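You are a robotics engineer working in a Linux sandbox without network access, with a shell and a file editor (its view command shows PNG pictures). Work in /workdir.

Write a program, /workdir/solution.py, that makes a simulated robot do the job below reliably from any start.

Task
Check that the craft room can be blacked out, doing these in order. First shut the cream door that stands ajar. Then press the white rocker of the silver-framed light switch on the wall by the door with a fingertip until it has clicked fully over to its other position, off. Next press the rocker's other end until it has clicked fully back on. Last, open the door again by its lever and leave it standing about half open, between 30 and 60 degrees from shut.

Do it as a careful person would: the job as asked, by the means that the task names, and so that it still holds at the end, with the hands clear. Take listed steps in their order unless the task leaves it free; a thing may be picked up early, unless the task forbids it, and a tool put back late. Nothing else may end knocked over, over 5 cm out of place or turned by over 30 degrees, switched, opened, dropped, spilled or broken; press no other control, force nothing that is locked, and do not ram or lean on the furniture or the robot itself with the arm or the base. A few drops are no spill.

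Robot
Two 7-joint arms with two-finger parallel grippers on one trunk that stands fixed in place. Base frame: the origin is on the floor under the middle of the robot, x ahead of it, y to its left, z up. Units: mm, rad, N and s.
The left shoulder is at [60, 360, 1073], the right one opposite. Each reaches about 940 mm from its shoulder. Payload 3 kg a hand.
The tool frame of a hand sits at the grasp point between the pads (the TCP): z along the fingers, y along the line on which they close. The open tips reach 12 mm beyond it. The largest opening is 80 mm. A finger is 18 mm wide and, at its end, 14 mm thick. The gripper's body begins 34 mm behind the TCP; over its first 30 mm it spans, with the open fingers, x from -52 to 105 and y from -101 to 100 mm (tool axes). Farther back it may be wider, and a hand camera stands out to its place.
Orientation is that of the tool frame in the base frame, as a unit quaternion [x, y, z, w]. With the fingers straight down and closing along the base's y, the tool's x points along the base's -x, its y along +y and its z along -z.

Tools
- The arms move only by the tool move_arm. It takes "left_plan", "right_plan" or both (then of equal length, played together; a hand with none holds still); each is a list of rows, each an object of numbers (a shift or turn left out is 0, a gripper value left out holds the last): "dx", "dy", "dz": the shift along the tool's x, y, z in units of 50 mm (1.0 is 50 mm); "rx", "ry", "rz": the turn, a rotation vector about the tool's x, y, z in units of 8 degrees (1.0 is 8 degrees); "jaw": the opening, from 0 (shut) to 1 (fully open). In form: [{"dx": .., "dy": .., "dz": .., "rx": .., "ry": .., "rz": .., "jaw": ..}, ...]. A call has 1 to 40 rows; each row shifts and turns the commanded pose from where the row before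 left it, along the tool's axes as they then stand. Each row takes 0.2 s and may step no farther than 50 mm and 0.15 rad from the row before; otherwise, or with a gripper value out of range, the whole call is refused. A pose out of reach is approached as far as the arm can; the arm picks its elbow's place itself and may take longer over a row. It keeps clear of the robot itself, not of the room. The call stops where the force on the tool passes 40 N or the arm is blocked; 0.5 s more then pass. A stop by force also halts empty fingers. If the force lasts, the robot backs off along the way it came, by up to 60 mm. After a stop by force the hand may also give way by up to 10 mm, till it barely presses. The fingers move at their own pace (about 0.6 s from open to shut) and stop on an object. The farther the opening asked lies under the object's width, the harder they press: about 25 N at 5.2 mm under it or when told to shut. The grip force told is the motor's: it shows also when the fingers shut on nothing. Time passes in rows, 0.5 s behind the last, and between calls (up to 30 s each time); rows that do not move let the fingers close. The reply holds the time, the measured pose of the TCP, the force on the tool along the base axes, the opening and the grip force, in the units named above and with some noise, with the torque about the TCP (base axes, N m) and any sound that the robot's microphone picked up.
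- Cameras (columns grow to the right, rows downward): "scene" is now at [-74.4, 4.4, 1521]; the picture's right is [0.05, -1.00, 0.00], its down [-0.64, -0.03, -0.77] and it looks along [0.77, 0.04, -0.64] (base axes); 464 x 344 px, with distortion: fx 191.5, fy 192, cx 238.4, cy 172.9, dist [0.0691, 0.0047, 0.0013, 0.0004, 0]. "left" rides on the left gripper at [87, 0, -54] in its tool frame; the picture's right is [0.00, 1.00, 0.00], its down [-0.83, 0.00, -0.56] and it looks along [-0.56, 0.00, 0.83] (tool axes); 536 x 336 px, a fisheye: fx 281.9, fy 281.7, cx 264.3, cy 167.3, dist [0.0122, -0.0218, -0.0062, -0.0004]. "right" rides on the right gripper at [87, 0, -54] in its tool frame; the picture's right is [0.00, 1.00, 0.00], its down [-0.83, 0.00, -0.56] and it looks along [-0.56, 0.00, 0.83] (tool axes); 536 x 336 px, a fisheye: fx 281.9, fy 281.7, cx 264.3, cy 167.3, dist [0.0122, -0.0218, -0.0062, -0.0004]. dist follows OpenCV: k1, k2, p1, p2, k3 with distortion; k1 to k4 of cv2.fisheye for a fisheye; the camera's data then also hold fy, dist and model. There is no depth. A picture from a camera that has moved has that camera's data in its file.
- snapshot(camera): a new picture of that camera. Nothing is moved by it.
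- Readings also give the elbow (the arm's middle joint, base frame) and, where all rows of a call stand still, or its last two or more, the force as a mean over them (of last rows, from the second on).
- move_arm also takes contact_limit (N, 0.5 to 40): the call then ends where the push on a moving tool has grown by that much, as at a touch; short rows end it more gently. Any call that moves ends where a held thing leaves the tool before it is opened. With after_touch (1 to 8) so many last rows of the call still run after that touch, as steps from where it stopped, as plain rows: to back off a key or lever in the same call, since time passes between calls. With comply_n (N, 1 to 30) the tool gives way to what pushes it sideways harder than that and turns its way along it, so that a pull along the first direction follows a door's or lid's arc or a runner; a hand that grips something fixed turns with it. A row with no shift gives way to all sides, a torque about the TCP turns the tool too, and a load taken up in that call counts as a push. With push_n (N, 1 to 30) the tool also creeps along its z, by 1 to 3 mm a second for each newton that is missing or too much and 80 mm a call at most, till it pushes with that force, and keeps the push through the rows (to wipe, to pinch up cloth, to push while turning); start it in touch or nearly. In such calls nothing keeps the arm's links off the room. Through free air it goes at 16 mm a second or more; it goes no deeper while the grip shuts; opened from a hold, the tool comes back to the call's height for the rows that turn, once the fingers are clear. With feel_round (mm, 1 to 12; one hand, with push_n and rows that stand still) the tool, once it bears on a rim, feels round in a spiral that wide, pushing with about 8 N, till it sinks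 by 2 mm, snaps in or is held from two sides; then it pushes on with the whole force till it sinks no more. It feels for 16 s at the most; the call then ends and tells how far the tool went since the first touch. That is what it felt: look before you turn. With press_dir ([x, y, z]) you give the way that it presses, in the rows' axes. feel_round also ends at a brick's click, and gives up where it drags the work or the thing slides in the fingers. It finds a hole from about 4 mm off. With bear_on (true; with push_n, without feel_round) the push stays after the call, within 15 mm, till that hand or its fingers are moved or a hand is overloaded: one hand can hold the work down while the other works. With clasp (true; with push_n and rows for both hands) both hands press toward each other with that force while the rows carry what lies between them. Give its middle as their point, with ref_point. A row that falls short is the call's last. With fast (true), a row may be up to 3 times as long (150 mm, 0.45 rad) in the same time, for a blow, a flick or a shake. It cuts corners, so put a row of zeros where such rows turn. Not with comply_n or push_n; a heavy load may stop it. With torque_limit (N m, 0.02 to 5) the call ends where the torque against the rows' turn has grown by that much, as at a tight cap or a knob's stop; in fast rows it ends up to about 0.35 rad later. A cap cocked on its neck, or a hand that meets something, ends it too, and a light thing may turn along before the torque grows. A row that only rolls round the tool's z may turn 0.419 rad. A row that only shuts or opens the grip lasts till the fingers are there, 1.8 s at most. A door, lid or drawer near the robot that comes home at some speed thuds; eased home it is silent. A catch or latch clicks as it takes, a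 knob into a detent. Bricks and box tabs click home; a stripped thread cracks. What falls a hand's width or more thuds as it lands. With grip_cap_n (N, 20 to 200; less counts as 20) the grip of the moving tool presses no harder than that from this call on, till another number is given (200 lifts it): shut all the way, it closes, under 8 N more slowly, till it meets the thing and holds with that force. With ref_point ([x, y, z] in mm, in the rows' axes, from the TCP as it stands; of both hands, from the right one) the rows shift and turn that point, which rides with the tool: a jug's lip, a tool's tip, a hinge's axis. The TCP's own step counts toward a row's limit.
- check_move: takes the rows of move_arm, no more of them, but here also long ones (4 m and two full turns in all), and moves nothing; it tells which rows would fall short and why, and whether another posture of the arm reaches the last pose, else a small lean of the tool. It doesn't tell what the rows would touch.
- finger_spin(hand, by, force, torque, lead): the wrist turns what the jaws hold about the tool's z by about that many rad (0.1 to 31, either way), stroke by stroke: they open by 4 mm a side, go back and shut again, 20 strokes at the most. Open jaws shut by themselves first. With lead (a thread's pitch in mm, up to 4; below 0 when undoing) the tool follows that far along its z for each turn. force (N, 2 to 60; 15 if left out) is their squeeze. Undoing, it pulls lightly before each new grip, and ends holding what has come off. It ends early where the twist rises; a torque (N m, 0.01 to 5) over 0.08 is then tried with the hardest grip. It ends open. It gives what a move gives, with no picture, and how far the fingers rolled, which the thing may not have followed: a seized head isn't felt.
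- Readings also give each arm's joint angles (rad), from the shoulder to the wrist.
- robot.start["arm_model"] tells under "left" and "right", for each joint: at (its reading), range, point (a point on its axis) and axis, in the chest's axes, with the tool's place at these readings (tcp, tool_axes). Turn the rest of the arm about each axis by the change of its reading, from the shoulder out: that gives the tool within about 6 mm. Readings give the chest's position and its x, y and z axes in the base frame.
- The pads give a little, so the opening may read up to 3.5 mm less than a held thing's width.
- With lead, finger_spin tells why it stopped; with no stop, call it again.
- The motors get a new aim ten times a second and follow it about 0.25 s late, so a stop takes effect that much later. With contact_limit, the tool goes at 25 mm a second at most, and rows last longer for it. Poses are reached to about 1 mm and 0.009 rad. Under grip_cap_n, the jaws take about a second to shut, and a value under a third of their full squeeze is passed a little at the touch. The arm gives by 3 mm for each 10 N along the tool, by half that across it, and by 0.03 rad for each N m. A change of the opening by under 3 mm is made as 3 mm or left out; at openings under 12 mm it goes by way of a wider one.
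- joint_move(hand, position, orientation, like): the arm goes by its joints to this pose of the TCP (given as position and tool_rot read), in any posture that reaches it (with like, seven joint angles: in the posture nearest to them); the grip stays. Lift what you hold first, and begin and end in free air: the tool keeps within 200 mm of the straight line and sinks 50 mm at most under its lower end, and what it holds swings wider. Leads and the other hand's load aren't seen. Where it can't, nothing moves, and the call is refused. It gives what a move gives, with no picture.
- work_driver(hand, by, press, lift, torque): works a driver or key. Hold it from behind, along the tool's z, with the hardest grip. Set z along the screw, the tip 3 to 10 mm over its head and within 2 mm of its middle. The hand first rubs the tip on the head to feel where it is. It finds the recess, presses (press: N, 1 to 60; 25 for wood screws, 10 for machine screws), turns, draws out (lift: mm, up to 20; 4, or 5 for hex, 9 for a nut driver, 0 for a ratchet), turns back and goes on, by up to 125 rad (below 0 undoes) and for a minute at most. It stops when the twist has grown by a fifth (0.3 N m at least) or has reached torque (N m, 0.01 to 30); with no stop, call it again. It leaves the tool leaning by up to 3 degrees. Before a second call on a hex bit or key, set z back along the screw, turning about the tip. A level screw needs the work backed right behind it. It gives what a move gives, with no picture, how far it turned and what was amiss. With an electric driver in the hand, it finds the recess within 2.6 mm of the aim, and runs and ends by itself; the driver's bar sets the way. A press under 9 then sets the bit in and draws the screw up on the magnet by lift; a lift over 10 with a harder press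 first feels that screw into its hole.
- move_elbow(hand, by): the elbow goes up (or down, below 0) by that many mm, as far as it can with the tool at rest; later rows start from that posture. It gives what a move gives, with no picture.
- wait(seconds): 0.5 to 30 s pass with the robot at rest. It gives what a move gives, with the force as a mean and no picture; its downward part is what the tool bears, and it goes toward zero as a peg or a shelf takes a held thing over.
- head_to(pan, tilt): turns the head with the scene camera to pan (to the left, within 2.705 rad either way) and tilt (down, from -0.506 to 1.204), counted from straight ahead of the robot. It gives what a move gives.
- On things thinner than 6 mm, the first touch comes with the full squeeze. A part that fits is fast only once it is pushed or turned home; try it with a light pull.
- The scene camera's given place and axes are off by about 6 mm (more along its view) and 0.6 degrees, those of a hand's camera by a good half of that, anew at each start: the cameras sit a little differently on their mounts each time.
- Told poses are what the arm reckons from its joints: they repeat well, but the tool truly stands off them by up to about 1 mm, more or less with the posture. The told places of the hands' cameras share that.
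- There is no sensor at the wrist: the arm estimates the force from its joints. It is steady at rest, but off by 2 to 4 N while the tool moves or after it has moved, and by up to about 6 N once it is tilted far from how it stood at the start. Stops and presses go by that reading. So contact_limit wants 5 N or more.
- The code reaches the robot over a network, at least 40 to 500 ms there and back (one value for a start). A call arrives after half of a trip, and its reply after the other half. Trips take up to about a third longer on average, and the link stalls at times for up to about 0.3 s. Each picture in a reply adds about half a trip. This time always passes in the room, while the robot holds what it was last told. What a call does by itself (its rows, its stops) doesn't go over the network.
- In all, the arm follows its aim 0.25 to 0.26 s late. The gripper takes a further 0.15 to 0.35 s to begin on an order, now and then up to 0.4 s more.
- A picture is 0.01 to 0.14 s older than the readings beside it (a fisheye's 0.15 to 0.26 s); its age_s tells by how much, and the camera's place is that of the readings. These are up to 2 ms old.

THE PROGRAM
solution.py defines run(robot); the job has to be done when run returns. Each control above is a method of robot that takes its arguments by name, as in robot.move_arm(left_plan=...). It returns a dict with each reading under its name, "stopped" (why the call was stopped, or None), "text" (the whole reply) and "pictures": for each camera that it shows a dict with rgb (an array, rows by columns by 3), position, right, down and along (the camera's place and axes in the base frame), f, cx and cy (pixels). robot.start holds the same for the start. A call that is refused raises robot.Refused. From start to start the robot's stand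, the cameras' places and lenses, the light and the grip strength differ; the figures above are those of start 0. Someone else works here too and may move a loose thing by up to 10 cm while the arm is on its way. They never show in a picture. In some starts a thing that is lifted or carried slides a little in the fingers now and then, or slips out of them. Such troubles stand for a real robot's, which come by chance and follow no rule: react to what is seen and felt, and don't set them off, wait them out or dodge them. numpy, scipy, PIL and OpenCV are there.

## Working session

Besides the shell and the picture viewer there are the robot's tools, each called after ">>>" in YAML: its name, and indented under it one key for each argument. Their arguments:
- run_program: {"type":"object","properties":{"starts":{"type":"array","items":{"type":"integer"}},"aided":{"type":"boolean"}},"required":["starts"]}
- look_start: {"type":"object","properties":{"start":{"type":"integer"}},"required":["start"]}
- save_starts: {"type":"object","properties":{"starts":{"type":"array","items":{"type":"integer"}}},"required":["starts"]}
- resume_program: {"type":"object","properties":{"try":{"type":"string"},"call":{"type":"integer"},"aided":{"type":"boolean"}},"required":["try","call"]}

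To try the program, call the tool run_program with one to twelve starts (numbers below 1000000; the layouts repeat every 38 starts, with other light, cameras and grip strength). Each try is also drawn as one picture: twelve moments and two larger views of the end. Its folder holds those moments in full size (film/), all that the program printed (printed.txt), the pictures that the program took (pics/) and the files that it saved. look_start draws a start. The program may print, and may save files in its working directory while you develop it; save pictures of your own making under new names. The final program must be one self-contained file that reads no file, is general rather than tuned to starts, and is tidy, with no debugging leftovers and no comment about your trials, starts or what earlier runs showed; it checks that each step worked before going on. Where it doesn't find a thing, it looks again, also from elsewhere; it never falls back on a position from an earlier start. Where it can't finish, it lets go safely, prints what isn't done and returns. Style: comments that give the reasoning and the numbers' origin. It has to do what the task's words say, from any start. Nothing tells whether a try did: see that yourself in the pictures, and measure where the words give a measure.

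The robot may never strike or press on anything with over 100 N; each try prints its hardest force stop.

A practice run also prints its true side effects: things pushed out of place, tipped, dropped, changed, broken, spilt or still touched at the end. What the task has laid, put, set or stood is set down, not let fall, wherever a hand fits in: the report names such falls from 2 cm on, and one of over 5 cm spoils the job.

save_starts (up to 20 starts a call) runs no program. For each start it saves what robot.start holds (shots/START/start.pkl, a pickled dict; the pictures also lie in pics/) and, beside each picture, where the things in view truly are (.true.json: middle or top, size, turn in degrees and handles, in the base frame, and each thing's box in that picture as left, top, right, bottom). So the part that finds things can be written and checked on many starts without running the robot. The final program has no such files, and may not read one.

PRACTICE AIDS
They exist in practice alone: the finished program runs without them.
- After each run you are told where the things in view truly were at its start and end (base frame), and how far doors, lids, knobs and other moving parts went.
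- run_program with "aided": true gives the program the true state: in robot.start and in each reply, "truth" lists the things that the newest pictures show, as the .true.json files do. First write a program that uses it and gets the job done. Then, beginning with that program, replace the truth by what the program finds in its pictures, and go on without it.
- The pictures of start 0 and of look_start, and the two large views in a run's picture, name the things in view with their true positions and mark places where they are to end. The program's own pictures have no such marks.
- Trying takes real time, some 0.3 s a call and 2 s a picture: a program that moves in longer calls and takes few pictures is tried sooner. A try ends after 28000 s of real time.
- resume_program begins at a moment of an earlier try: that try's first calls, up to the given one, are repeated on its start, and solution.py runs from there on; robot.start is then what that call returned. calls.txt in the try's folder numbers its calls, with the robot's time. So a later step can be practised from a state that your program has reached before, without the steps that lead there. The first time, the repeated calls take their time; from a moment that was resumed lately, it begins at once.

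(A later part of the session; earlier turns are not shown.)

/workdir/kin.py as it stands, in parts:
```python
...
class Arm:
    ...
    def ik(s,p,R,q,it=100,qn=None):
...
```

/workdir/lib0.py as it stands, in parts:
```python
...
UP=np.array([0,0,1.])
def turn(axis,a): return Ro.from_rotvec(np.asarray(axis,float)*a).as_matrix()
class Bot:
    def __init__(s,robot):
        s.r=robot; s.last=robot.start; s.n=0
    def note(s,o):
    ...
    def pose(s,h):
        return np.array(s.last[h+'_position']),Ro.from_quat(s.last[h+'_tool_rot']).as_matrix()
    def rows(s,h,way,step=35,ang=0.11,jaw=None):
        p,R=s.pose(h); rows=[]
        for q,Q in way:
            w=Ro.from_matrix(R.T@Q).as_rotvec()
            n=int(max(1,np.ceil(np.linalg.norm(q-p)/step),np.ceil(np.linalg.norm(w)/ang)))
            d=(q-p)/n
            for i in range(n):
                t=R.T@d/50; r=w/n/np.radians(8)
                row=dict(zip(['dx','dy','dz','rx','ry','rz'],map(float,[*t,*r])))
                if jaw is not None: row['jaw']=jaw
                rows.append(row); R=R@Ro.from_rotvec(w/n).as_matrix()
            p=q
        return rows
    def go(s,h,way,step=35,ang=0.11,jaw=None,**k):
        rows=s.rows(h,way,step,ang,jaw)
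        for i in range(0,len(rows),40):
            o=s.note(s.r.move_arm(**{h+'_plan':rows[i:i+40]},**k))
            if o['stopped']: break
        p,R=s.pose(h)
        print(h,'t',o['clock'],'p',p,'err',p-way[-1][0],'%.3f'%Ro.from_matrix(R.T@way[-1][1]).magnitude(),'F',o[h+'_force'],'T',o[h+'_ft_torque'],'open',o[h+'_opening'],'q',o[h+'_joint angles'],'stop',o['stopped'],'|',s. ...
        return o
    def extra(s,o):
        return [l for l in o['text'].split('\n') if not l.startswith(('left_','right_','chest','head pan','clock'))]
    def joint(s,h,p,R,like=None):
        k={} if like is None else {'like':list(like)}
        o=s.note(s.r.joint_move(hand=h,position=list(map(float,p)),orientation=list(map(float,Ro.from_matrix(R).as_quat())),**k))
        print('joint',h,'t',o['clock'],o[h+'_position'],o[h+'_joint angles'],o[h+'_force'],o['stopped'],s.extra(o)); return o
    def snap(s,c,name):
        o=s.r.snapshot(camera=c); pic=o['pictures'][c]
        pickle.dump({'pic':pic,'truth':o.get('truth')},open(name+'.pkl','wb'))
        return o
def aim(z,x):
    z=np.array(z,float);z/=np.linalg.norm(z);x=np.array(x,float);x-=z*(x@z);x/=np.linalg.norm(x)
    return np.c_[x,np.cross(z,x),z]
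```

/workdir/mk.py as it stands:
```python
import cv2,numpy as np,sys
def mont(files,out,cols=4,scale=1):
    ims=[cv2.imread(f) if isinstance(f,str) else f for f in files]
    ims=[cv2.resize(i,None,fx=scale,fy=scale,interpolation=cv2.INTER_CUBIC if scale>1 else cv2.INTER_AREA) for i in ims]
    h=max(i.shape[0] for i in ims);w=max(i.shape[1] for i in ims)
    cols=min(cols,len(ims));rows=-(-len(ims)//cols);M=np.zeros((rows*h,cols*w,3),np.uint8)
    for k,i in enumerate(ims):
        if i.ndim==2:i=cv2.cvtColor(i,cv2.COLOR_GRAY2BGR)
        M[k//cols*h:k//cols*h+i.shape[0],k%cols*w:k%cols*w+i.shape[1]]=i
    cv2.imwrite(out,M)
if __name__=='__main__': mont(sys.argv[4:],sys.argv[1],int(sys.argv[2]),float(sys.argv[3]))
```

View /workdir/runs/004_start0/film.png

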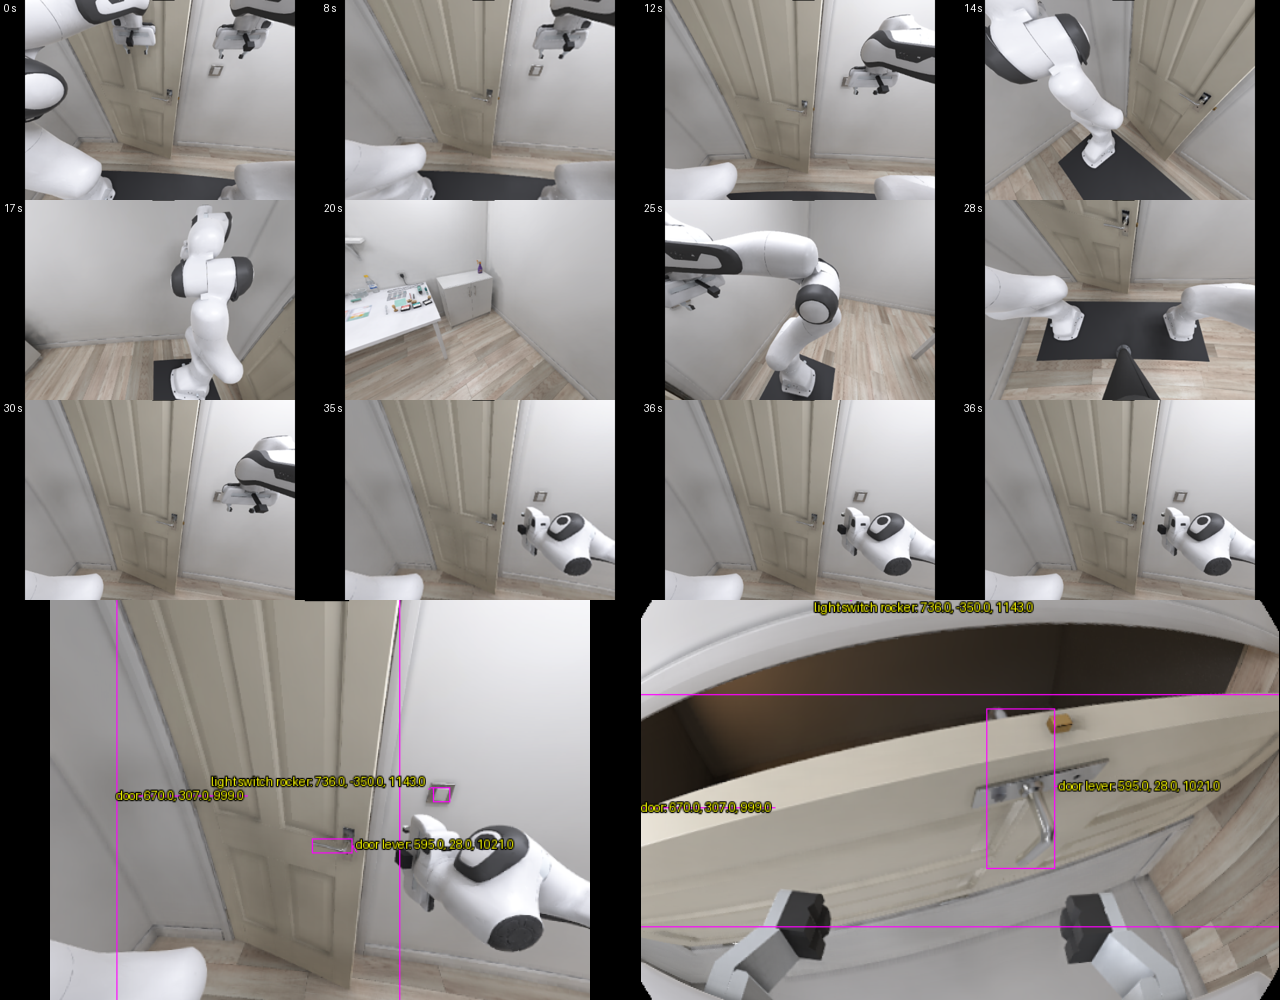

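View /workdir/pics/a.png

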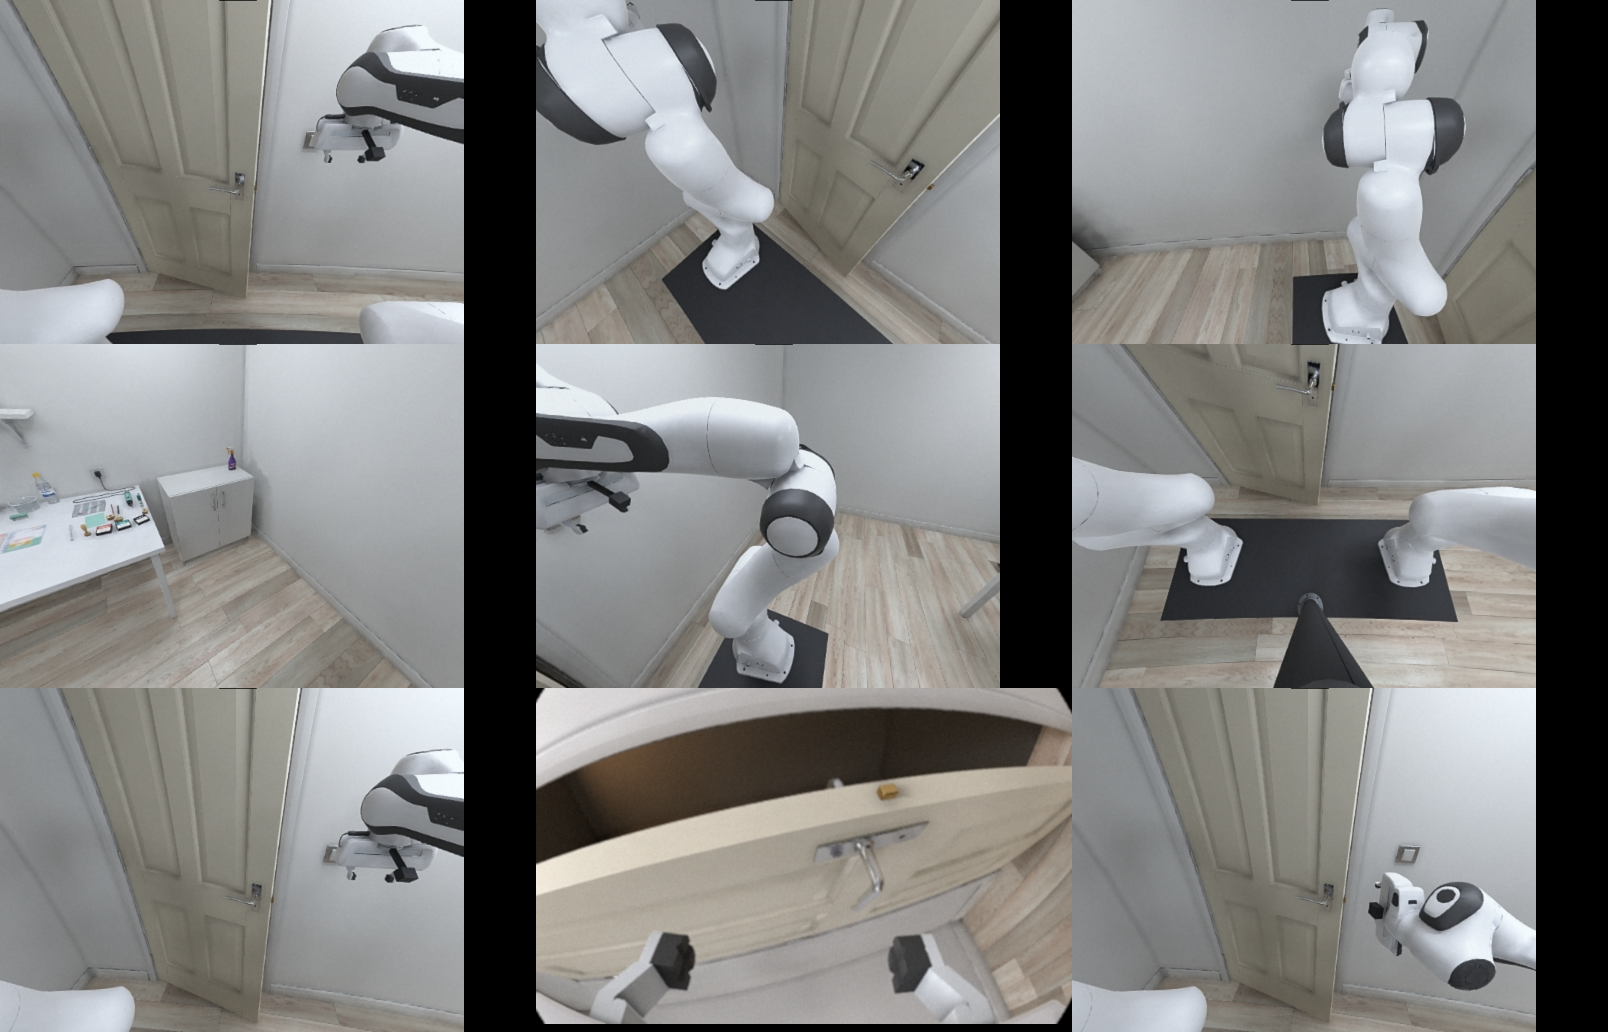

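```bash
cd /workdir; cat > e2.py <<'E'
def tr(b,o=None):
    return {t['name']:t for t in (o or b.last)['truth']}
def state(b):
    o=b.r.snapshot(camera='scene'); print('   STATE',{t['name']:t['now'] for t in o['truth']})
def run(robot):
    b=Bot(robot)
    T=tr(b); H=np.array(T['door']['pivot']); H[2]=0; SW=np.array(T['light switch rocker']['pivot'])
    def frame(ang):
        a=np.radians(ang);return np.array([-np.sin(a),-np.cos(a),0]),np.array([-np.cos(a),np.sin(a),0])
    p,R=b.pose('left')
    way=[(np.array([380,p[1]+30,p[2]]),R)]
    for a in np.radians([15,40,65,85]):
        way.append((np.array([60,360,1300])+(380+70*max(0,a))*np.array([np.cos(a),np.sin(a),0]),turn(UP,a)@R))
    b.go('left',way)
    p,R=b.pose('right')
    b.go('right',[(np.array([400,-250,1250.]),R)])
    robot.head_to(pan=0.05,tilt=0.5)
    d,n=frame(15)
    P=H+720*d-4.7*n+1170*UP
    R=aim([1,-0.1,-0.1],[0,-1,0])
    b.joint('right',P+150*n,R,like=[0.3,0.3,0.5,2.2,-2.2,1.0,0.8])
    b.snap('right','v0')
    b.go('right',[(P+40*n,R)],jaw=0)
    b.snap('right','v1')
    way=[]
    for a in [15,12,9,6,3]:
        d,n=frame(a); way.append((H+720*d-4.7*n+1170*UP-12*R[:,2],R))
    b.go('right',way,step=10,contact_limit=25)
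    state(b)
    for a in [2,1.5,1,0.6,0.3,0,-0.3,-0.6,-1]:
        d,n=frame(a); o=b.go('right',[(H+720*d-4.7*n+1170*UP-12*R[:,2],R)],step=10,contact_limit=30)
        state(b)
        if o['stopped']:break
    p,R=b.pose('right')
    b.go('right',[(p+120*n,R)])
    state(b); b.snap('right','v2')
    R=aim([1,0,0],[0,0,1])
    b.go('right',[(SW+[-130,0,0],R)])
    b.snap('right','s0')
    for e in (1,-1):
        b.go('right',[(SW+[-40,0,15*e],R)])
        b.snap('right',f's1_{e}')
        o=b.go('right',[(SW+[-5,0,15*e],R)],step=2,contact_limit=15)
        state(b)
        b.go('right',[(SW+[-40,0,15*e],R)])
        b.snap('right',f's2_{e}')
        state(b)
    b.go('right',[(SW+[-150,0,0],R)])
E
cat lib0.py e2.py > solution.py
```

```text
(no output)
```

>>> run_program:
  starts: [0]
  aided: true

```text
start 0: the program ran to its end; ended at 77 s after 44 calls; force stops 1, the hardest at 43 N; side effects: none; picture: runs/005_start0/film.png
truly, at the start (base frame, mm): door middle [670.0, 307.0, 999.0], turned to 15.0 degrees (shut 0.0, open 100.0); light switch rocker middle [736.0, -350.0, 1143.0], turned to 7.0 degrees (shut -7.0, open 7.0); door lever middle [595.0, 28.0, 1021.0], turned to -0.0 degrees (shut 0.0, open 40.0)
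truly, at the end (base frame, mm): door middle [772.0, 300.0, 999.0], turned to -0.0 degrees (shut 0.0, open 100.0); light switch rocker middle [736.0, -350.0, 1143.0], turned to 7.0 degrees (shut -7.0, open 7.0); door lever middle [772.0, 11.0, 1021.0], turned to -0.0 degrees (shut 0.0, open 40.0)
truly, parts that move: door turns from 0 (shut) to 100 (open) degrees: 15 at the start, -0 to 15 on the way, -0 at the end; light switch rocker turns from -7 (shut) to 7 (open) degrees: 7 at the start, 7 to 7 on the way, 7 at the end; door lever turns from 0 (shut) to 40 (open) degrees: -0 at the start, -0 to -0 on the way, -0 at the end
| ["right joints allow a turn about the tool's z of: [3.491, -2.443]", 'stops so far: 1, the hardest at 43 N'] []
   STATE {'door': -0.0, 'light switch rocker': 7.0, 'door lever': -0.0}
right t 60.3 p [ 659.9 -328.8 1141.9] err [-37.1  21.2 -16.1] 0.096 F [-2.5, -1.8, 1.3] T [-0.1, -0.43, 0.1] open 0.0 q [1.548, -1.082, -1.393, 2.409, -2.855, 0.827, -1.187] stop None | ['right hand out of reach, approached as far as the arm can: row 1 (row 1: joint 5 at its end (1 is at the shoulder); short by 23.0 mm and 0.052 rad)', "right joints allow a turn about the tool's z of: [3.491, -2.618]", 'stops so far: 1, the hardest at 43 N'] []
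   STATE {'door': -0.0, 'light switch rocker': 7.0, 'door lever': -0.0}
right t 62.9 p [ 660.9 -330.  1141.9] err [-36.1  20.   13.9] 0.096 F [-1.1, -2.6, 1.0] T [-0.01, -0.51, 0.09] open 0.0 q [1.538, -1.019, -1.389, 2.4, -2.857, 0.806, -1.124] stop None | ['right hand out of reach, approached as far as the arm can: row 1 (row 1: joint 5 at its end (1 is at the shoulder); short by 21.0 mm and 0.052 rad)', "right joints allow a turn about the tool's z of: [3.491, -2.618]", 'stops so far: 1, the hardest at 43 N'] []
right t 72.2 p [ 717.6 -349.7 1118. ] err [-14.4   0.3 -10. ] 0.096 F [-2.7, -2.6, -1.0] T [-0.25, -0.52, 0.24] open 0.0 q [1.698, -1.045, -1.532, 2.218, -2.859, 0.773, -1.248] stop None | ["right joints allow a turn about the tool's z of: [3.491, -2.443]", 'stops so far: 1, the hardest at 43 N'] []
   STATE {'door': -0.0, 'light switch rocker': 7.0, 'door lever': -0.0}
right t 74.0 p [ 717.5 -349.8 1118.2] err [20.5  0.2 -9.8] 0.096 F [-2.9, -2.4, -0.8] T [-0.23, -0.49, 0.23] open 0.0 q [1.698, -1.047, -1.532, 2.218, -2.857, 0.773, -1.25] stop None | ['right hand out of reach, approached as far as the arm can: row 1 (row 1: joint 5 at its end (1 is at the shoulder); short by 23.0 mm and 0.105 rad)', "right joints allow a turn about the tool's z of: [3.665, -2.618]", 'stops so far: 1, the hardest at 43 N'] []
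   STATE {'door': -0.0, 'light switch rocker': 7.0, 'door lever': -0.0}
right t 76.6 p [ 695.1 -350.8 1121.9] err [108.1  -0.8 -21.1] 0.096 F [-1.0, -1.8, 0.4] T [-0.01, -0.33, 0.25] open 0.0 q [1.635, -1.175, -1.478, 2.304, -2.848, 0.822, -1.375] stop None | ['right hand out of reach, approached as far as the arm can: row 1 (row 1: joint 5 at its end (1 is at the shoulder); short by 11.0 mm and 0.017 rad)', "right joints allow a turn about the tool's z of: [3.665, -2.618]", 'stops so far: 1, the hardest at 43 N'] []
```

```bash
cd /workdir; sed -e "s/\"\(left\|right\) joints allow a turn about the tool's z of: [^\"]*\",\? \?//" runs/005_start0/printed.txt | cut -c1-420 | head -32;  python3 mk.py pics/a.png 3 1 $(ls runs/005_start0/pics/*right.png | grep -v 000_ | head -6)
```

```text
left t 6.8 p [ 102.   841.9 1300.5] err [-0.17 -0.11  0.5 ] 0.003 F [1.0, 0.0, 0.3] T [0.05, 0.05, 0.1] open 80.0 q [-0.445, -0.332, -0.838, 1.695, -0.243, 1.67, 0.202] stop None | [] []
right t 8.8 p [ 399.9 -250.2 1250.1] err [-0.1 -0.2  0.1] 0.003 F [1.2, -1.5, 1.5] T [0.27, 0.07, 0.12] open 80.0 q [0.096, -0.628, 0.15, 2.199, 0.087, 1.564, 0.218] stop None | [] []
joint right t 13.8 [421.6, 34.7, 1170.1] [0.756, -0.218, 0.367, 2.396, -1.642, 1.182, 0.621] [-2.1, -2.2, -0.2] None []
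right t 16.3 p [ 527.6    5.2 1169.8] err [ 0.05 -0.47 -0.2 ] 0.002 F [-3.4, -1.8, -1.8] T [-0.01, -0.69, 0.29] open 0.0 q [0.628, -0.11, 0.243, 2.288, -1.838, 1.012, 0.654] stop None | [] []
right t 25.2 p [ 702.9  -25.5 1169.3] err [-0.23  0.57 -1.89] 0.007 F [-2.9, -2.0, -1.3] T [-0.01, -0.62, 0.09] open 0.0 q [0.476, 0.215, 0.112, 1.88, -2.019, 0.778, 0.641] stop None | [] []
   STATE {'door': 2.5, 'door lever': -0.0}
right t 27.4 p [ 715.9  -26.  1171.7] err [0.21 0.54 0.51] 0.003 F [-3.6, -1.2, -1.1] T [-0.21, -0.59, -0.08] open 0.0 q [0.469, 0.244, 0.106, 1.838, -2.03, 0.77, 0.637] stop None | [] []
   STATE {'door': 1.7, 'door lever': -0.0}
right t 29.3 p [ 720.1  -26.2 1171.2] err [-1.87  0.49  0.01] 0.010 F [-8.0, -1.0, 0.5] T [-0.16, -0.6, 0.07] open 0.0 q [0.464, 0.253, 0.105, 1.826, -2.046, 0.754, 0.646] stop None | [] []
   STATE {'door': 1.4, 'door lever': -0.0}
right t 31.3 p [ 724.8  -26.2 1171.2] err [-3.45  0.58  0.01] 0.005 F [-16.0, -2.1, 0.6] T [-0.2, -0.78, 0.06] open 0.0 q [0.461, 0.267, 0.103, 1.806, -2.037, 0.75, 0.635] stop None | [] []
   STATE {'door': 1.0, 'door lever': -0.0}
right t 33.4 p [ 737.5  -28.3 1170.6] err [ 4.22 -1.48 -0.59] 0.012 F [-6.9, -1.1, 0.7] T [-0.09, -0.51, 0.05] open 0.0 q [0.457, 0.298, 0.099, 1.766, -2.028, 0.754, 0.623] stop None | ['heard: click'] []
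   STATE {'door': -0.0, 'door lever': -0.0}
right t 35.2 p [ 737.4  -28.4 1170.8] err [ 0.35 -1.57 -0.39] 0.008 F [-7.8, -4.7, -0.7] T [-0.05, -0.51, 0.0] open 0.0 q [0.454, 0.297, 0.099, 1.765, -2.023, 0.742, 0.614] stop None | [] []
   STATE {'door': -0.0, 'door lever': -0.0}
right t 37.1 p [ 737.7  -28.5 1170.6] err [-3.12 -1.69 -0.59] 0.006 F [-16.4, -10.5, -2.6] T [-0.07, -0.54, 0.06] open 0.0 q [0.454, 0.298, 0.098, 1.766, -2.047, 0.742, 0.634] stop None | [] []
   STATE {'door': -0.0, 'door lever': -0.0}
right t 39.3 p [ 737.2  -26.9 1166.6] err [-7.39 -0.12 -4.59] 0.004 F [-10.4, -3.4, -2.5] T [0.01, -0.54, 0.25] open 9.0 q [0.457, 0.302, 0.099, 1.77, -2.047, 0.75, 0.641] stop stopped in row 1 (right hand): the force on the tool passed its limit at 43 N (the readings are from after the stop); the commanded pose is now the measured one | ['stops so far: 1, the hardest at 43 N', 'stopped in row 1 (right hand): the for
   STATE {'door': -0.0, 'door lever': -0.0}
right t 41.9 p [ 618.9  -27.6 1170. ] err [ 1.7  -0.07  3.4 ] 0.003 F [-1.2, -2.6, -0.9] T [0.09, -0.54, 0.16] open 0.0 q [0.522, 0.016, 0.159, 2.138, -1.99, 0.876, 0.689] stop None | ['stops so far: 1, the hardest at 43 N'] []
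   STATE {'door': -0.0, 'light switch rocker': 7.0, 'door lever': -0.0}
right t 48.4 p [ 608.5 -318.9 1145.5] err [ 1.5 31.1  2.5] 0.153 F [-2.1, -1.3, -0.2] T [-0.05, -0.42, 0.13] open 0.0 q [1.342, -0.894, -1.227, 2.571, -2.862, 0.852, -0.881] stop None | ['right hand out of reach, approached as far as the arm can: row 14 (row 14: joint 5 at its end (1 is at the shoulder); short by 10.0 mm and 0.052 rad)', 'stops so far: 1, the hardest at 43 N'] []
right t 50.3 p [ 615.6 -320.5 1146. ] err [-81.4  29.5 -12. ] 0.144 F [-2.4, -1.8, -0.8] T [-0.06, -0.53, 0.09] open 0.0 q [1.391, -0.96, -1.269, 2.55, -2.857, 0.859, -0.97] stop None | ['right hand out of reach, approached as far as the arm can: row 1 (row 1: joint 5 at its end (1 is at the shoulder); short by 24.0 mm and 0.035 rad)', 'stops so far: 1, the hardest at 43 N'] []
right t 58.5 p [ 659.9 -328.7 1141.9] err [-72.1  21.3 -16.1] 0.096 F [-2.5, -1.7, 1.3] T [-0.08, -0.44, 0.09] open 0.0 q [1.548, -1.082, -1.393, 2.409, -2.855, 0.827, -1.187] stop None | ['stops so far: 1, the hardest at 43 N'] []
   STATE {'door': -0.0, 'light switch rocker': 7.0, 'door lever': -0.0}
right t 60.3 p [ 659.9 -328.8 1141.9] err [-37.1  21.2 -16.1] 0.096 F [-2.5, -1.8, 1.3] T [-0.1, -0.43, 0.1] open 0.0 q [1.548, -1.082, -1.393, 2.409, -2.855, 0.827, -1.187] stop None | ['right hand out of reach, approached as far as the arm can: row 1 (row 1: joint 5 at its end (1 is at the shoulder); short by 23.0 mm and 0.052 rad)', 'stops so far: 1, the hardest at 43 N'] []
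   STATE {'door': -0.0, 'light switch rocker': 7.0, 'door lever': -0.0}
right t 62.9 p [ 660.9 -330.  1141.9] err [-36.1  20.   13.9] 0.096 F [-1.1, -2.6, 1.0] T [-0.01, -0.51, 0.09] open 0.0 q [1.538, -1.019, -1.389, 2.4, -2.857, 0.806, -1.124] stop None | ['right hand out of reach, approached as far as the arm can: row 1 (row 1: joint 5 at its end (1 is at the shoulder); short by 21.0 mm and 0.052 rad)', 'stops so far: 1, the hardest at 43 N'] []
right t 72.2 p [ 717.6 -349.7 1118. ] err [-14.4   0.3 -10. ] 0.096 F [-2.7, -2.6, -1.0] T [-0.25, -0.52, 0.24] open 0.0 q [1.698, -1.045, -1.532, 2.218, -2.859, 0.773, -1.248] stop None | ['stops so far: 1, the hardest at 43 N'] []
   STATE {'door': -0.0, 'light switch rocker': 7.0, 'door lever': -0.0}
right t 74.0 p [ 717.5 -349.8 1118.2] err [20.5  0.2 -9.8] 0.096 F [-2.9, -2.4, -0.8] T [-0.23, -0.49, 0.23] open 0.0 q [1.698, -1.047, -1.532, 2.218, -2.857, 0.773, -1.25] stop None | ['right hand out of reach, approached as far as the arm can: row 1 (row 1: joint 5 at its end (1 is at the shoulder); short by 23.0 mm and 0.105 rad)', 'stops so far: 1, the hardest at 43 N'] []
```

View /workdir/pics/a.png

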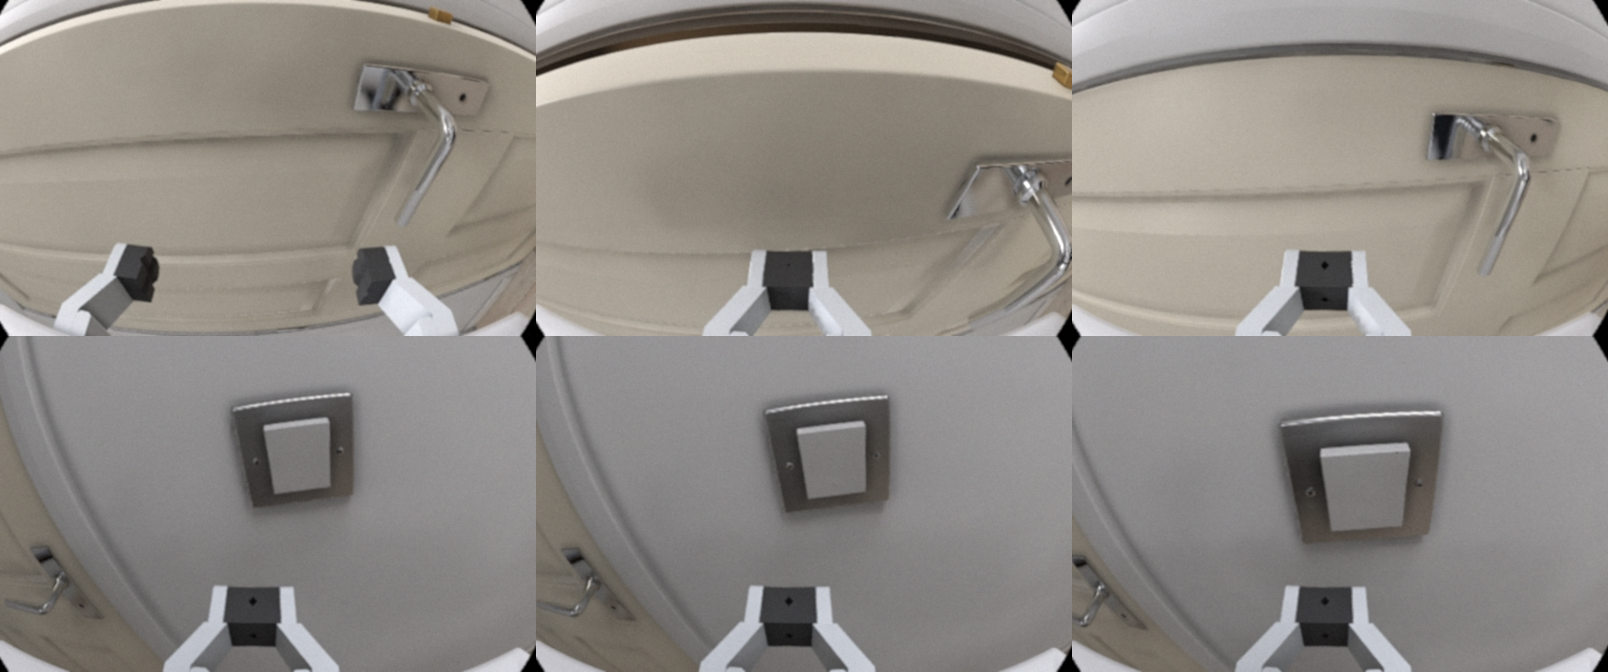

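```bash
cd /workdir; cat > t3.py <<'E'
from kin import *
from lib0 import aim
A=Arm('right')
for pitch in (15,20,25,30):
  for sw in ([737,-350,1143],[837,-300,1143]):
    c,s=np.cos(np.radians(pitch)),np.sin(np.radians(pitch))
    R=aim([c,0,-s],[0,0,-1])
    for off in ([-150,0,60],[-100,0,0],[-20,0,-25]):
        q,e,m=A.ik(np.array(sw)+off,R,[0,0.1,0,2.2,0,0,0],40)
        print(pitch,sw,off,q,'%.1f %.2f'%(e,m))
import cv2
d=pickle.load(open('runs/004_start0/head5.pkl','rb'))['pic']
for uv in [(240,175),(120,175),(365,177),(90,277),(385,277)]:
    x=cv2.undistortPoints(np.array([[uv]],float),np.array([[d['f'],0,d['cx']],[0,d['fy'],d['cy']],[0,0,1]]),d['dist'])[0,0]
    r=d['along']+x[0]*d['right']+x[1]*d['down'];print(d['position']+r*(740-d['position'][2])/r[2])
E
python3 t3.py
```

```text
15 [737, -350, 1143] [-150, 0, 60] [-0.04 -0.3   0.07  2.7   0.04 -0.57 -0.01] 0.0 0.01
15 [737, -350, 1143] [-100, 0, 0] [ 0.04 -0.02 -0.01  2.6   0.05 -0.58 -0.03] 61.8 0.00
15 [737, -350, 1143] [-20, 0, -25] [ 0.1   0.23 -0.08  2.33  0.02 -0.58  0.  ] 56.7 0.00
15 [837, -300, 1143] [-150, 0, 60] [ 0.23  0.01 -0.03  2.35  0.38 -0.55 -0.28] 0.0 0.02
15 [837, -300, 1143] [-100, 0, 0] [ 0.51  0.26 -0.4   2.23  0.16 -0.58 -0.  ] 20.6 0.00
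15 [837, -300, 1143] [-20, 0, -25] [ 0.42  0.5  -0.38  1.93  0.06 -0.56  0.14] 0.0 0.01
20 [737, -350, 1143] [-150, 0, 60] [-0.04 -0.35  0.07  2.69  0.03 -0.42  0.  ] 0.0 0.16
20 [737, -350, 1143] [-100, 0, 0] [ 0.02 -0.07  0.01  2.58  0.06 -0.58 -0.04] 7.5 0.00
20 [737, -350, 1143] [-20, 0, -25] [ 0.1   0.19 -0.08  2.33  0.03 -0.58 -0.  ] 6.3 0.00
20 [837, -300, 1143] [-150, 0, 60] [ 0.07 -0.03  0.17  2.32  0.55 -0.42 -0.43] 0.0 0.15
20 [837, -300, 1143] [-100, 0, 0] [ 0.54  0.21 -0.42  2.23  0.19 -0.5  -0.04] 0.0 0.07
20 [837, -300, 1143] [-20, 0, -25] [ 0.43  0.46 -0.39  1.94  0.02 -0.44  0.16] 0.0 0.13
25 [737, -350, 1143] [-150, 0, 60] [-0.05 -0.39  0.07  2.67 -0.   -0.27  0.03] 0.0 0.31
25 [737, -350, 1143] [-100, 0, 0] [-0.01 -0.11  0.05  2.57  0.08 -0.45 -0.05] 0.0 0.12
25 [737, -350, 1143] [-20, 0, -25] [ 0.1   0.15 -0.08  2.32  0.04 -0.46 -0.01] 0.0 0.12
25 [837, -300, 1143] [-150, 0, 60] [-0.82 -0.11  1.    2.31  0.51 -0.26 -0.33] 0.0 0.32
25 [837, -300, 1143] [-100, 0, 0] [ 0.66  0.19 -0.54  2.22  0.2  -0.37 -0.05] 0.0 0.21
25 [837, -300, 1143] [-20, 0, -25] [ 0.43  0.43 -0.41  1.93 -0.06 -0.32  0.24] 0.0 0.26
30 [737, -350, 1143] [-150, 0, 60] [-0.04 -0.42  0.05  2.63 -0.05 -0.12  0.07] 0.0 0.40
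30 [737, -350, 1143] [-100, 0, 0] [-0.06 -0.15  0.1   2.55  0.08 -0.31 -0.04] 0.0 0.27
30 [737, -350, 1143] [-20, 0, -25] [ 0.12  0.11 -0.09  2.3   0.06 -0.32 -0.04] 0.0 0.25
30 [837, -300, 1143] [-150, 0, 60] [-0.31 -0.1   0.28  2.22 -0.95 -0.06  0.95] 0.0 0.52
30 [837, -300, 1143] [-100, 0, 0] [ 0.9   0.18 -0.85  2.2  -0.08 -0.23  0.22] 0.0 0.35
30 [837, -300, 1143] [-20, 0, -25] [ 0.38  0.4  -0.37  1.91 -0.2  -0.19  0.34] 0.0 0.39
[174.15  -7.12 740.  ]
[175.4  478.42 740.  ]
[ 165.65 -508.08  740.  ]
[-180.54  486.73  740.  ]
[-181.78 -480.44  740.  ]
```

```bash
cd /workdir; python3 - <<'E'
s=open('lib0.py').read()
s=s.replace("s.r=robot; s.last=robot.start; s.n=0","s.r=robot; s.last=robot.start; s.cmd={h:s.pose(h) for h in ('left','right')}")
s=s.replace("p,R=s.pose(h); rows=[]","p,R=s.cmd[h]; rows=[]")
s=s.replace("""        p,R=s.pose(h)
        print(h,""","""        p,R=s.pose(h)
        s.cmd[h]=(p,R) if o['stopped'] or 'out of reach' in o['text'] or 'comply_n' in k else way[-1]
        print(h[0],""")
s=s.replace("        print('joint',h","        s.cmd[h]=s.pose(h)\n        print('joint',h")
s=s.replace("'head pan','clock')","'head pan','clock','left joints','right joints','stops so far')")
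s=s.replace("'stop',o['stopped'],'|',s.extra(o),list(o.get('pictures',{})))","s.extra(o),[t['now'] for t in o.get('truth',[])])")
s=s.replace("'p',p,'err',p-way[-1][0]","'p',p.round(1),'err',(p-way[-1][0]).round(1)").replace("'q',o[h+'_joint angles']","'q',np.array(o[h+'_joint angles'])")
open('lib0.py','w').write(s)
E
cat > e3.py <<'E'
def tr(b,o=None):
    return {t['name']:t for t in (o or b.last)['truth']}
def state(b):
    o=b.r.snapshot(camera='scene'); print('   STATE',{t['name']:t['now'] for t in o['truth']})
def run(robot):
    b=Bot(robot)
    T=tr(b); H=np.array(T['door']['pivot']); H[2]=0; SW=np.array(T['light switch rocker']['pivot'])
    def frame(ang):
        a=np.radians(ang);return np.array([-np.sin(a),-np.cos(a),0]),np.array([-np.cos(a),np.sin(a),0])
    p,R=b.pose('left')
    way=[(np.array([380,p[1]+30,p[2]]),R)]
    for a in np.radians([15,40,65,85]):
        way.append((np.array([60,360,1300])+(380+70*max(0,a))*np.array([np.cos(a),np.sin(a),0]),turn(UP,a)@R))
    b.go('left',way)
    p,R=b.pose('right')
    b.go('right',[(np.array([400,-250,1250.]),R)])
    robot.head_to(pan=0.05,tilt=0.5)
    d,n=frame(15)
    P=H+720*d-4.7*n+1170*UP
    R=aim([1,-0.1,-0.1],[0,-1,0])
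    b.joint('right',P+150*n,R,like=[0.3,0.3,0.5,2.2,-2.2,1.0,0.8])
    b.go('right',[(P+40*n,R)],jaw=0)
    way=[]
    for a in [15,12,9,6,3,-2]:
        d,n=frame(a); way.append((H+720*d-4.7*n+1170*UP-12*R[:,2],R))
    b.go('right',way,step=5,contact_limit=7)
    p,R=b.cmd['right']
    b.go('right',[(p+[35,0,0],R)],step=1,contact_limit=28)
    p,R=b.pose('right')
    b.go('right',[(p+120*n,R),(np.array([430,-100,1200.]),R)])
    state(b)
    R=aim([np.cos(.5),0,-np.sin(.5)],[0,0,-1])
    b.joint('right',[450,-300,1250],R,like=[0,-0.5,0,2.5,0,0,0])
    b.go('right',[(SW+[-130,0,50],R)])
    b.snap('right','s0')
    for e in (1,-1):
        b.go('right',[(SW+[-40,0,18*e-2],R)])
        b.snap('right',f's1_{e}')
        for x in np.arange(-23,-10,1.0):
            o=b.go('right',[(SW+[x,0,18*e-2],R)],step=2)
            if o['right_force'][0]<-25:break
        state(b)
        b.go('right',[(SW+[-40,0,18*e-2],R)])
        b.go('right',[(SW+[-130,0,50],R)])
        b.snap('right',f's2_{e}')
    b.go('right',[(np.array([450,-300,1250.]),R)])
E
cat lib0.py e3.py > solution.py
```

```text
(no output)
```

>>> run_program:
  starts: [0]
  aided: true

```text
start 0: the program ran to its end; ended at 92 s after 52 calls; force stops 0; side effects: none; picture: runs/006_start0/film.png
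truly, at the start (base frame, mm): door middle [670.0, 307.0, 999.0], turned to 15.0 degrees (shut 0.0, open 100.0); light switch rocker middle [736.0, -350.0, 1143.0], turned to 7.0 degrees (shut -7.0, open 7.0); door lever middle [595.0, 28.0, 1021.0], turned to -0.0 degrees (shut 0.0, open 40.0)
truly, at the end (base frame, mm): door middle [772.0, 300.0, 999.0], turned to -0.0 degrees (shut 0.0, open 100.0); light switch rocker middle [736.0, -350.0, 1143.0], turned to 7.0 degrees (shut -7.0, open 7.0)
truly, parts that move: door turns from 0 (shut) to 100 (open) degrees: 15 at the start, -0 to 15 on the way, -0 at the end; light switch rocker turns from -7 (shut) to 7 (open) degrees: 7 at the start, -7 to 7 on the way, 7 at the end; door lever turns from 0 (shut) to 40 (open) degrees: -0 at the start, -0 to -0 on the way, -0 at the end
n 0.0 q [-0.52  0.14  0.64  2.29  0.41 -0.36 -0.41] [] [-0.0, -6.7, -0.0]
r t 74.8 p [ 716.4 -349.7 1122. ] err [-0.6  0.3 -1. ] 0.005 F [-8.7, -3.5, -1.6] T [0.06, -0.49, 0.44] open 0.0 q [-0.51  0.14  0.64  2.28  0.41 -0.36 -0.41] [] [-0.0, -6.1, -0.0]
r t 76.0 p [ 717.6 -349.6 1121.7] err [-0.4  0.4 -1.3] 0.005 F [-8.3, -3.9, -1.7] T [0.08, -0.45, 0.47] open 0.0 q [-0.51  0.14  0.63  2.28  0.42 -0.36 -0.42] [] [-0.0, -2.9, -0.0]
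r t 77.2 p [ 718.4 -349.6 1121.3] err [-0.6  0.4 -1.7] 0.005 F [-5.8, -4.0, -1.8] T [0.07, -0.45, 0.46] open 0.0 q [-0.5   0.15  0.63  2.28  0.43 -0.36 -0.42] [] [-0.0, -0.2, -0.0]
r t 78.3 p [ 720.6 -349.2 1122.5] err [ 0.6  0.8 -0.5] 0.005 F [-3.8, -3.0, -1.3] T [0.02, -0.62, 0.39] open 0.0 q [-0.49  0.15  0.62  2.27  0.44 -0.35 -0.43] ['heard: click'] [-0.0, 7.0, -0.0]
r t 79.5 p [ 720.6 -349.2 1122.4] err [-0.4  0.8 -0.6] 0.004 F [-6.4, -2.0, 0.2] T [0.03, -0.65, 0.4] open 0.0 q [-0.49  0.15  0.62  2.27  0.43 -0.35 -0.43] [] [-0.0, 7.0, -0.0]
r t 80.7 p [ 720.6 -349.2 1122.4] err [-1.4  0.8 -0.6] 0.005 F [-10.0, -2.0, -1.6] T [0.01, -0.63, 0.41] open 0.0 q [-0.49  0.15  0.62  2.27  0.44 -0.35 -0.43] [] [-0.0, 7.0, -0.0]
r t 81.9 p [ 720.6 -349.2 1122.4] err [-2.4  0.8 -0.6] 0.006 F [-13.5, -2.0, -1.7] T [0.03, -0.63, 0.39] open 0.0 q [-0.49  0.15  0.62  2.26  0.44 -0.35 -0.43] [] [-0.0, 7.0, -0.0]
r t 83.0 p [ 720.7 -349.2 1122.4] err [-3.3  0.8 -0.6] 0.006 F [-16.9, -2.0, -1.9] T [0.02, -0.63, 0.4] open 0.0 q [-0.49  0.15  0.61  2.26  0.44 -0.35 -0.44] [] [-0.0, 7.0, -0.0]
r t 84.2 p [ 720.7 -349.2 1122.4] err [-4.3  0.8 -0.6] 0.005 F [-19.7, -2.7, -1.4] T [-0.01, -0.64, 0.39] open 0.0 q [-0.56  0.16  0.71  2.25  0.52 -0.36 -0.52] [] [-0.0, 7.0, -0.0]
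r t 85.3 p [ 720.7 -349.2 1122.4] err [-5.3  0.8 -0.6] 0.005 F [-23.5, -3.1, -1.7] T [0.01, -0.65, 0.39] open 0.0 q [-0.56  0.17  0.71  2.25  0.53 -0.35 -0.53] [] [-0.0, 7.0, -0.0]
   STATE {'door': -0.0, 'light switch rocker': 7.0, 'door lever': -0.0}
r t 87.3 p [ 698.2 -349.8 1121.5] err [ 1.2  0.2 -1.5] 0.004 F [-1.3, -0.5, -1.4] T [-0.14, -0.63, 0.1] open 0.0 q [-0.72  0.1   0.83  2.35  0.36 -0.37 -0.35] [] [-0.0, 7.0, -0.0]
r t 89.2 p [ 608.8 -350.3 1191.7] err [ 1.8 -0.3 -1.3] 0.004 F [0.1, -1.2, -1.2] T [-0.08, -0.59, 0.23] open 0.0 q [-0.21 -0.31  0.06  2.52 -0.83 -0.2   0.76] [] [-0.0, 7.0, -0.0]
r t 91.8 p [ 451.8 -299.7 1249. ] err [ 1.8  0.3 -1. ] 0.004 F [-0.5, -2.4, -0.3] T [0.25, -0.53, 0.28] open 0.0 q [ 0.19 -0.98 -0.1   2.84 -0.66  0.26  0.64] [] [-0.0, 7.0]
```

```bash
cd /workdir; sed -e 's/ T \[[^]]*\]//' -e 's/ open 0.0 q \[[^]]*\]//' runs/006_start0/printed.txt | cut -c1-400 | sed -n '5,36p'; tail -3 runs/006_start0/calls.txt; python3 mk.py pics/a.png 3 1 $(ls runs/006_start0/pics/*right.png | grep -v 000_ | head -6)
```

```text
r t 26.2 p [ 719.5  -26.9 1173.1] err [-46.4  -0.7   1.9] 0.008 F [-5.5, -3.4, -0.9] ["stopped in row 3 (right hand): the force on the tool changed by as much as was asked; the commanded pose now lies on the row's line, as far along as the tool got"] [1.5, 7.0, -0.0]
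r t 32.9 p [ 737.7  -26.2 1172.9] err [-16.8   0.7  -0.2] 0.012 F [-7.2, -3.7, -0.2] ['heard: click, thud', "stopped in row 29 (right hand): the force on the tool changed by as much as was asked; the commanded pose now lies on the row's line, as far along as the tool got"] [-0.0, 7.0, -0.0]
r t 35.9 p [ 431.2  -99.  1202.8] err [1.2 1.  2.8] 0.010 F [-1.4, -1.4, 0.1] [] [-0.0, 7.0, -0.0]
   STATE {'door': -0.0, 'light switch rocker': 7.0, 'door lever': -0.0}
joint right t 39.5 [449.8, -300.1, 1250.3] [0.124, -0.991, -0.017, 2.857, -0.49, 0.23, 0.522] [-1.6, -0.9, 0.1] None []
r t 41.5 p [ 607.2 -350.  1192.3] err [ 0.2  0.  -0.7] 0.002 F [-2.3, -0.8, -1.9] [] [-0.0, 7.0, -0.0]
r t 43.9 p [ 697.2 -350.2 1158. ] err [ 0.2 -0.2 -1. ] 0.004 F [-2.0, -1.5, -0.4] [] [-0.0, 7.0, -0.0]
r t 47.5 p [ 714.2 -349.6 1157.9] err [ 0.2  0.4 -1.1] 0.004 F [-3.3, -1.0, -2.7] [] [-0.0, 7.0, -0.0]
r t 48.6 p [ 715.3 -349.7 1157.7] err [ 0.3  0.3 -1.3] 0.004 F [-3.0, -1.4, -2.3] [] [-0.0, 7.0, -0.0]
r t 49.8 p [ 716.6 -349.2 1158.1] err [ 0.6  0.8 -0.9] 0.004 F [-4.1, -1.1, -1.6] [] [-0.0, 6.8, -0.0]
r t 51.0 p [ 716.7 -349.6 1158. ] err [-0.3  0.4 -1. ] 0.004 F [-6.7, -1.6, -2.3] [] [-0.0, 6.6, -0.0]
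r t 52.2 p [ 716.8 -349.6 1158. ] err [-1.2  0.4 -1. ] 0.005 F [-10.7, -1.8, -2.9] [] [-0.0, 6.0, -0.0]
r t 53.3 p [ 719.5 -349.5 1158.3] err [ 0.5  0.5 -0.7] 0.004 F [-3.0, -1.8, -1.4] ['heard: click'] [-0.0, -7.0, -0.0]
r t 54.5 p [ 720.6 -349.4 1158.3] err [ 0.6  0.6 -0.7] 0.004 F [-4.1, -2.8, -0.5] [] [-0.0, -7.0, -0.0]
r t 55.7 p [ 720.6 -349.4 1158.3] err [-0.4  0.6 -0.7] 0.004 F [-7.1, -2.9, -1.1] [] [-0.0, -7.0, -0.0]
r t 56.9 p [ 720.6 -349.4 1158.3] err [-1.4  0.6 -0.7] 0.005 F [-10.8, -3.3, -1.3] [] [-0.0, -7.0, -0.0]
r t 58.0 p [ 720.6 -349.4 1158.3] err [-2.4  0.6 -0.7] 0.005 F [-14.6, -4.0, -1.9] [] [-0.0, -7.0, -0.0]
r t 59.2 p [ 720.6 -349.4 1158.3] err [-3.4  0.6 -0.7] 0.005 F [-18.4, -3.9, -2.4] [] [-0.0, -7.0, -0.0]
r t 60.4 p [ 720.6 -349.4 1158.4] err [-4.4  0.6 -0.6] 0.006 F [-22.3, -2.9, -2.9] [] [-0.0, -7.0, -0.0]
r t 61.5 p [ 720.6 -349.4 1158.4] err [-5.4  0.6 -0.6] 0.006 F [-25.9, -3.2, -3.2] [] [-0.0, -7.0, -0.0]
   STATE {'door': -0.0, 'light switch rocker': -7.0, 'door lever': -0.0}
r t 63.5 p [ 698.4 -349.7 1157.8] err [ 1.4  0.3 -1.2] 0.005 F [-1.1, -1.8, -1.2] [] [-0.0, -7.0, -0.0]
r t 65.2 p [ 608.2 -350.5 1191.8] err [ 1.2 -0.5 -1.2] 0.002 F [-0.9, -1.8, -0.2] [] [-0.0, -7.0, -0.0]
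r t 67.9 p [ 697.9 -350.  1121.8] err [ 0.9  0.  -1.2] 0.005 F [-2.0, -2.2, -0.2] [] [-0.0, -7.0, -0.0]
r t 71.3 p [ 715.3 -349.9 1121.5] err [ 1.3  0.1 -1.5] 0.005 F [-2.3, -2.2, -0.4] [] [-0.0, -7.0, -0.0]
r t 72.5 p [ 715.8 -349.6 1122. ] err [ 0.8  0.4 -1. ] 0.005 F [-2.3, -2.9, -0.7] [] [-0.0, -7.0, -0.0]
r t 73.7 p [ 716.2 -349.7 1122. ] err [ 0.2  0.3 -1. ] 0.005 F [-4.8, -3.3, -1.0] [] [-0.0, -6.7, -0.0]
r t 74.8 p [ 716.4 -349.7 1122. ] err [-0.6  0.3 -1. ] 0.005 F [-8.7, -3.5, -1.6] [] [-0.0, -6.1, -0.0]
r t 76.0 p [ 717.6 -349.6 1121.7] err [-0.4  0.4 -1.3] 0.005 F [-8.3, -3.9, -1.7] [] [-0.0, -2.9, -0.0]
r t 77.2 p [ 718.4 -349.6 1121.3] err [-0.6  0.4 -1.7] 0.005 F [-5.8, -4.0, -1.8] [] [-0.0, -0.2, -0.0]
r t 78.3 p [ 720.6 -349.2 1122.5] err [ 0.6  0.8 -0.5] 0.005 F [-3.8, -3.0, -1.3] ['heard: click'] [-0.0, 7.0, -0.0]
r t 79.5 p [ 720.6 -349.2 1122.4] err [-0.4  0.8 -0.6] 0.004 F [-6.4, -2.0, 0.2] [] [-0.0, 7.0, -0.0]
50 89.2 s move_arm
51 89.7 s snapshot
52 91.8 s move_arm
```

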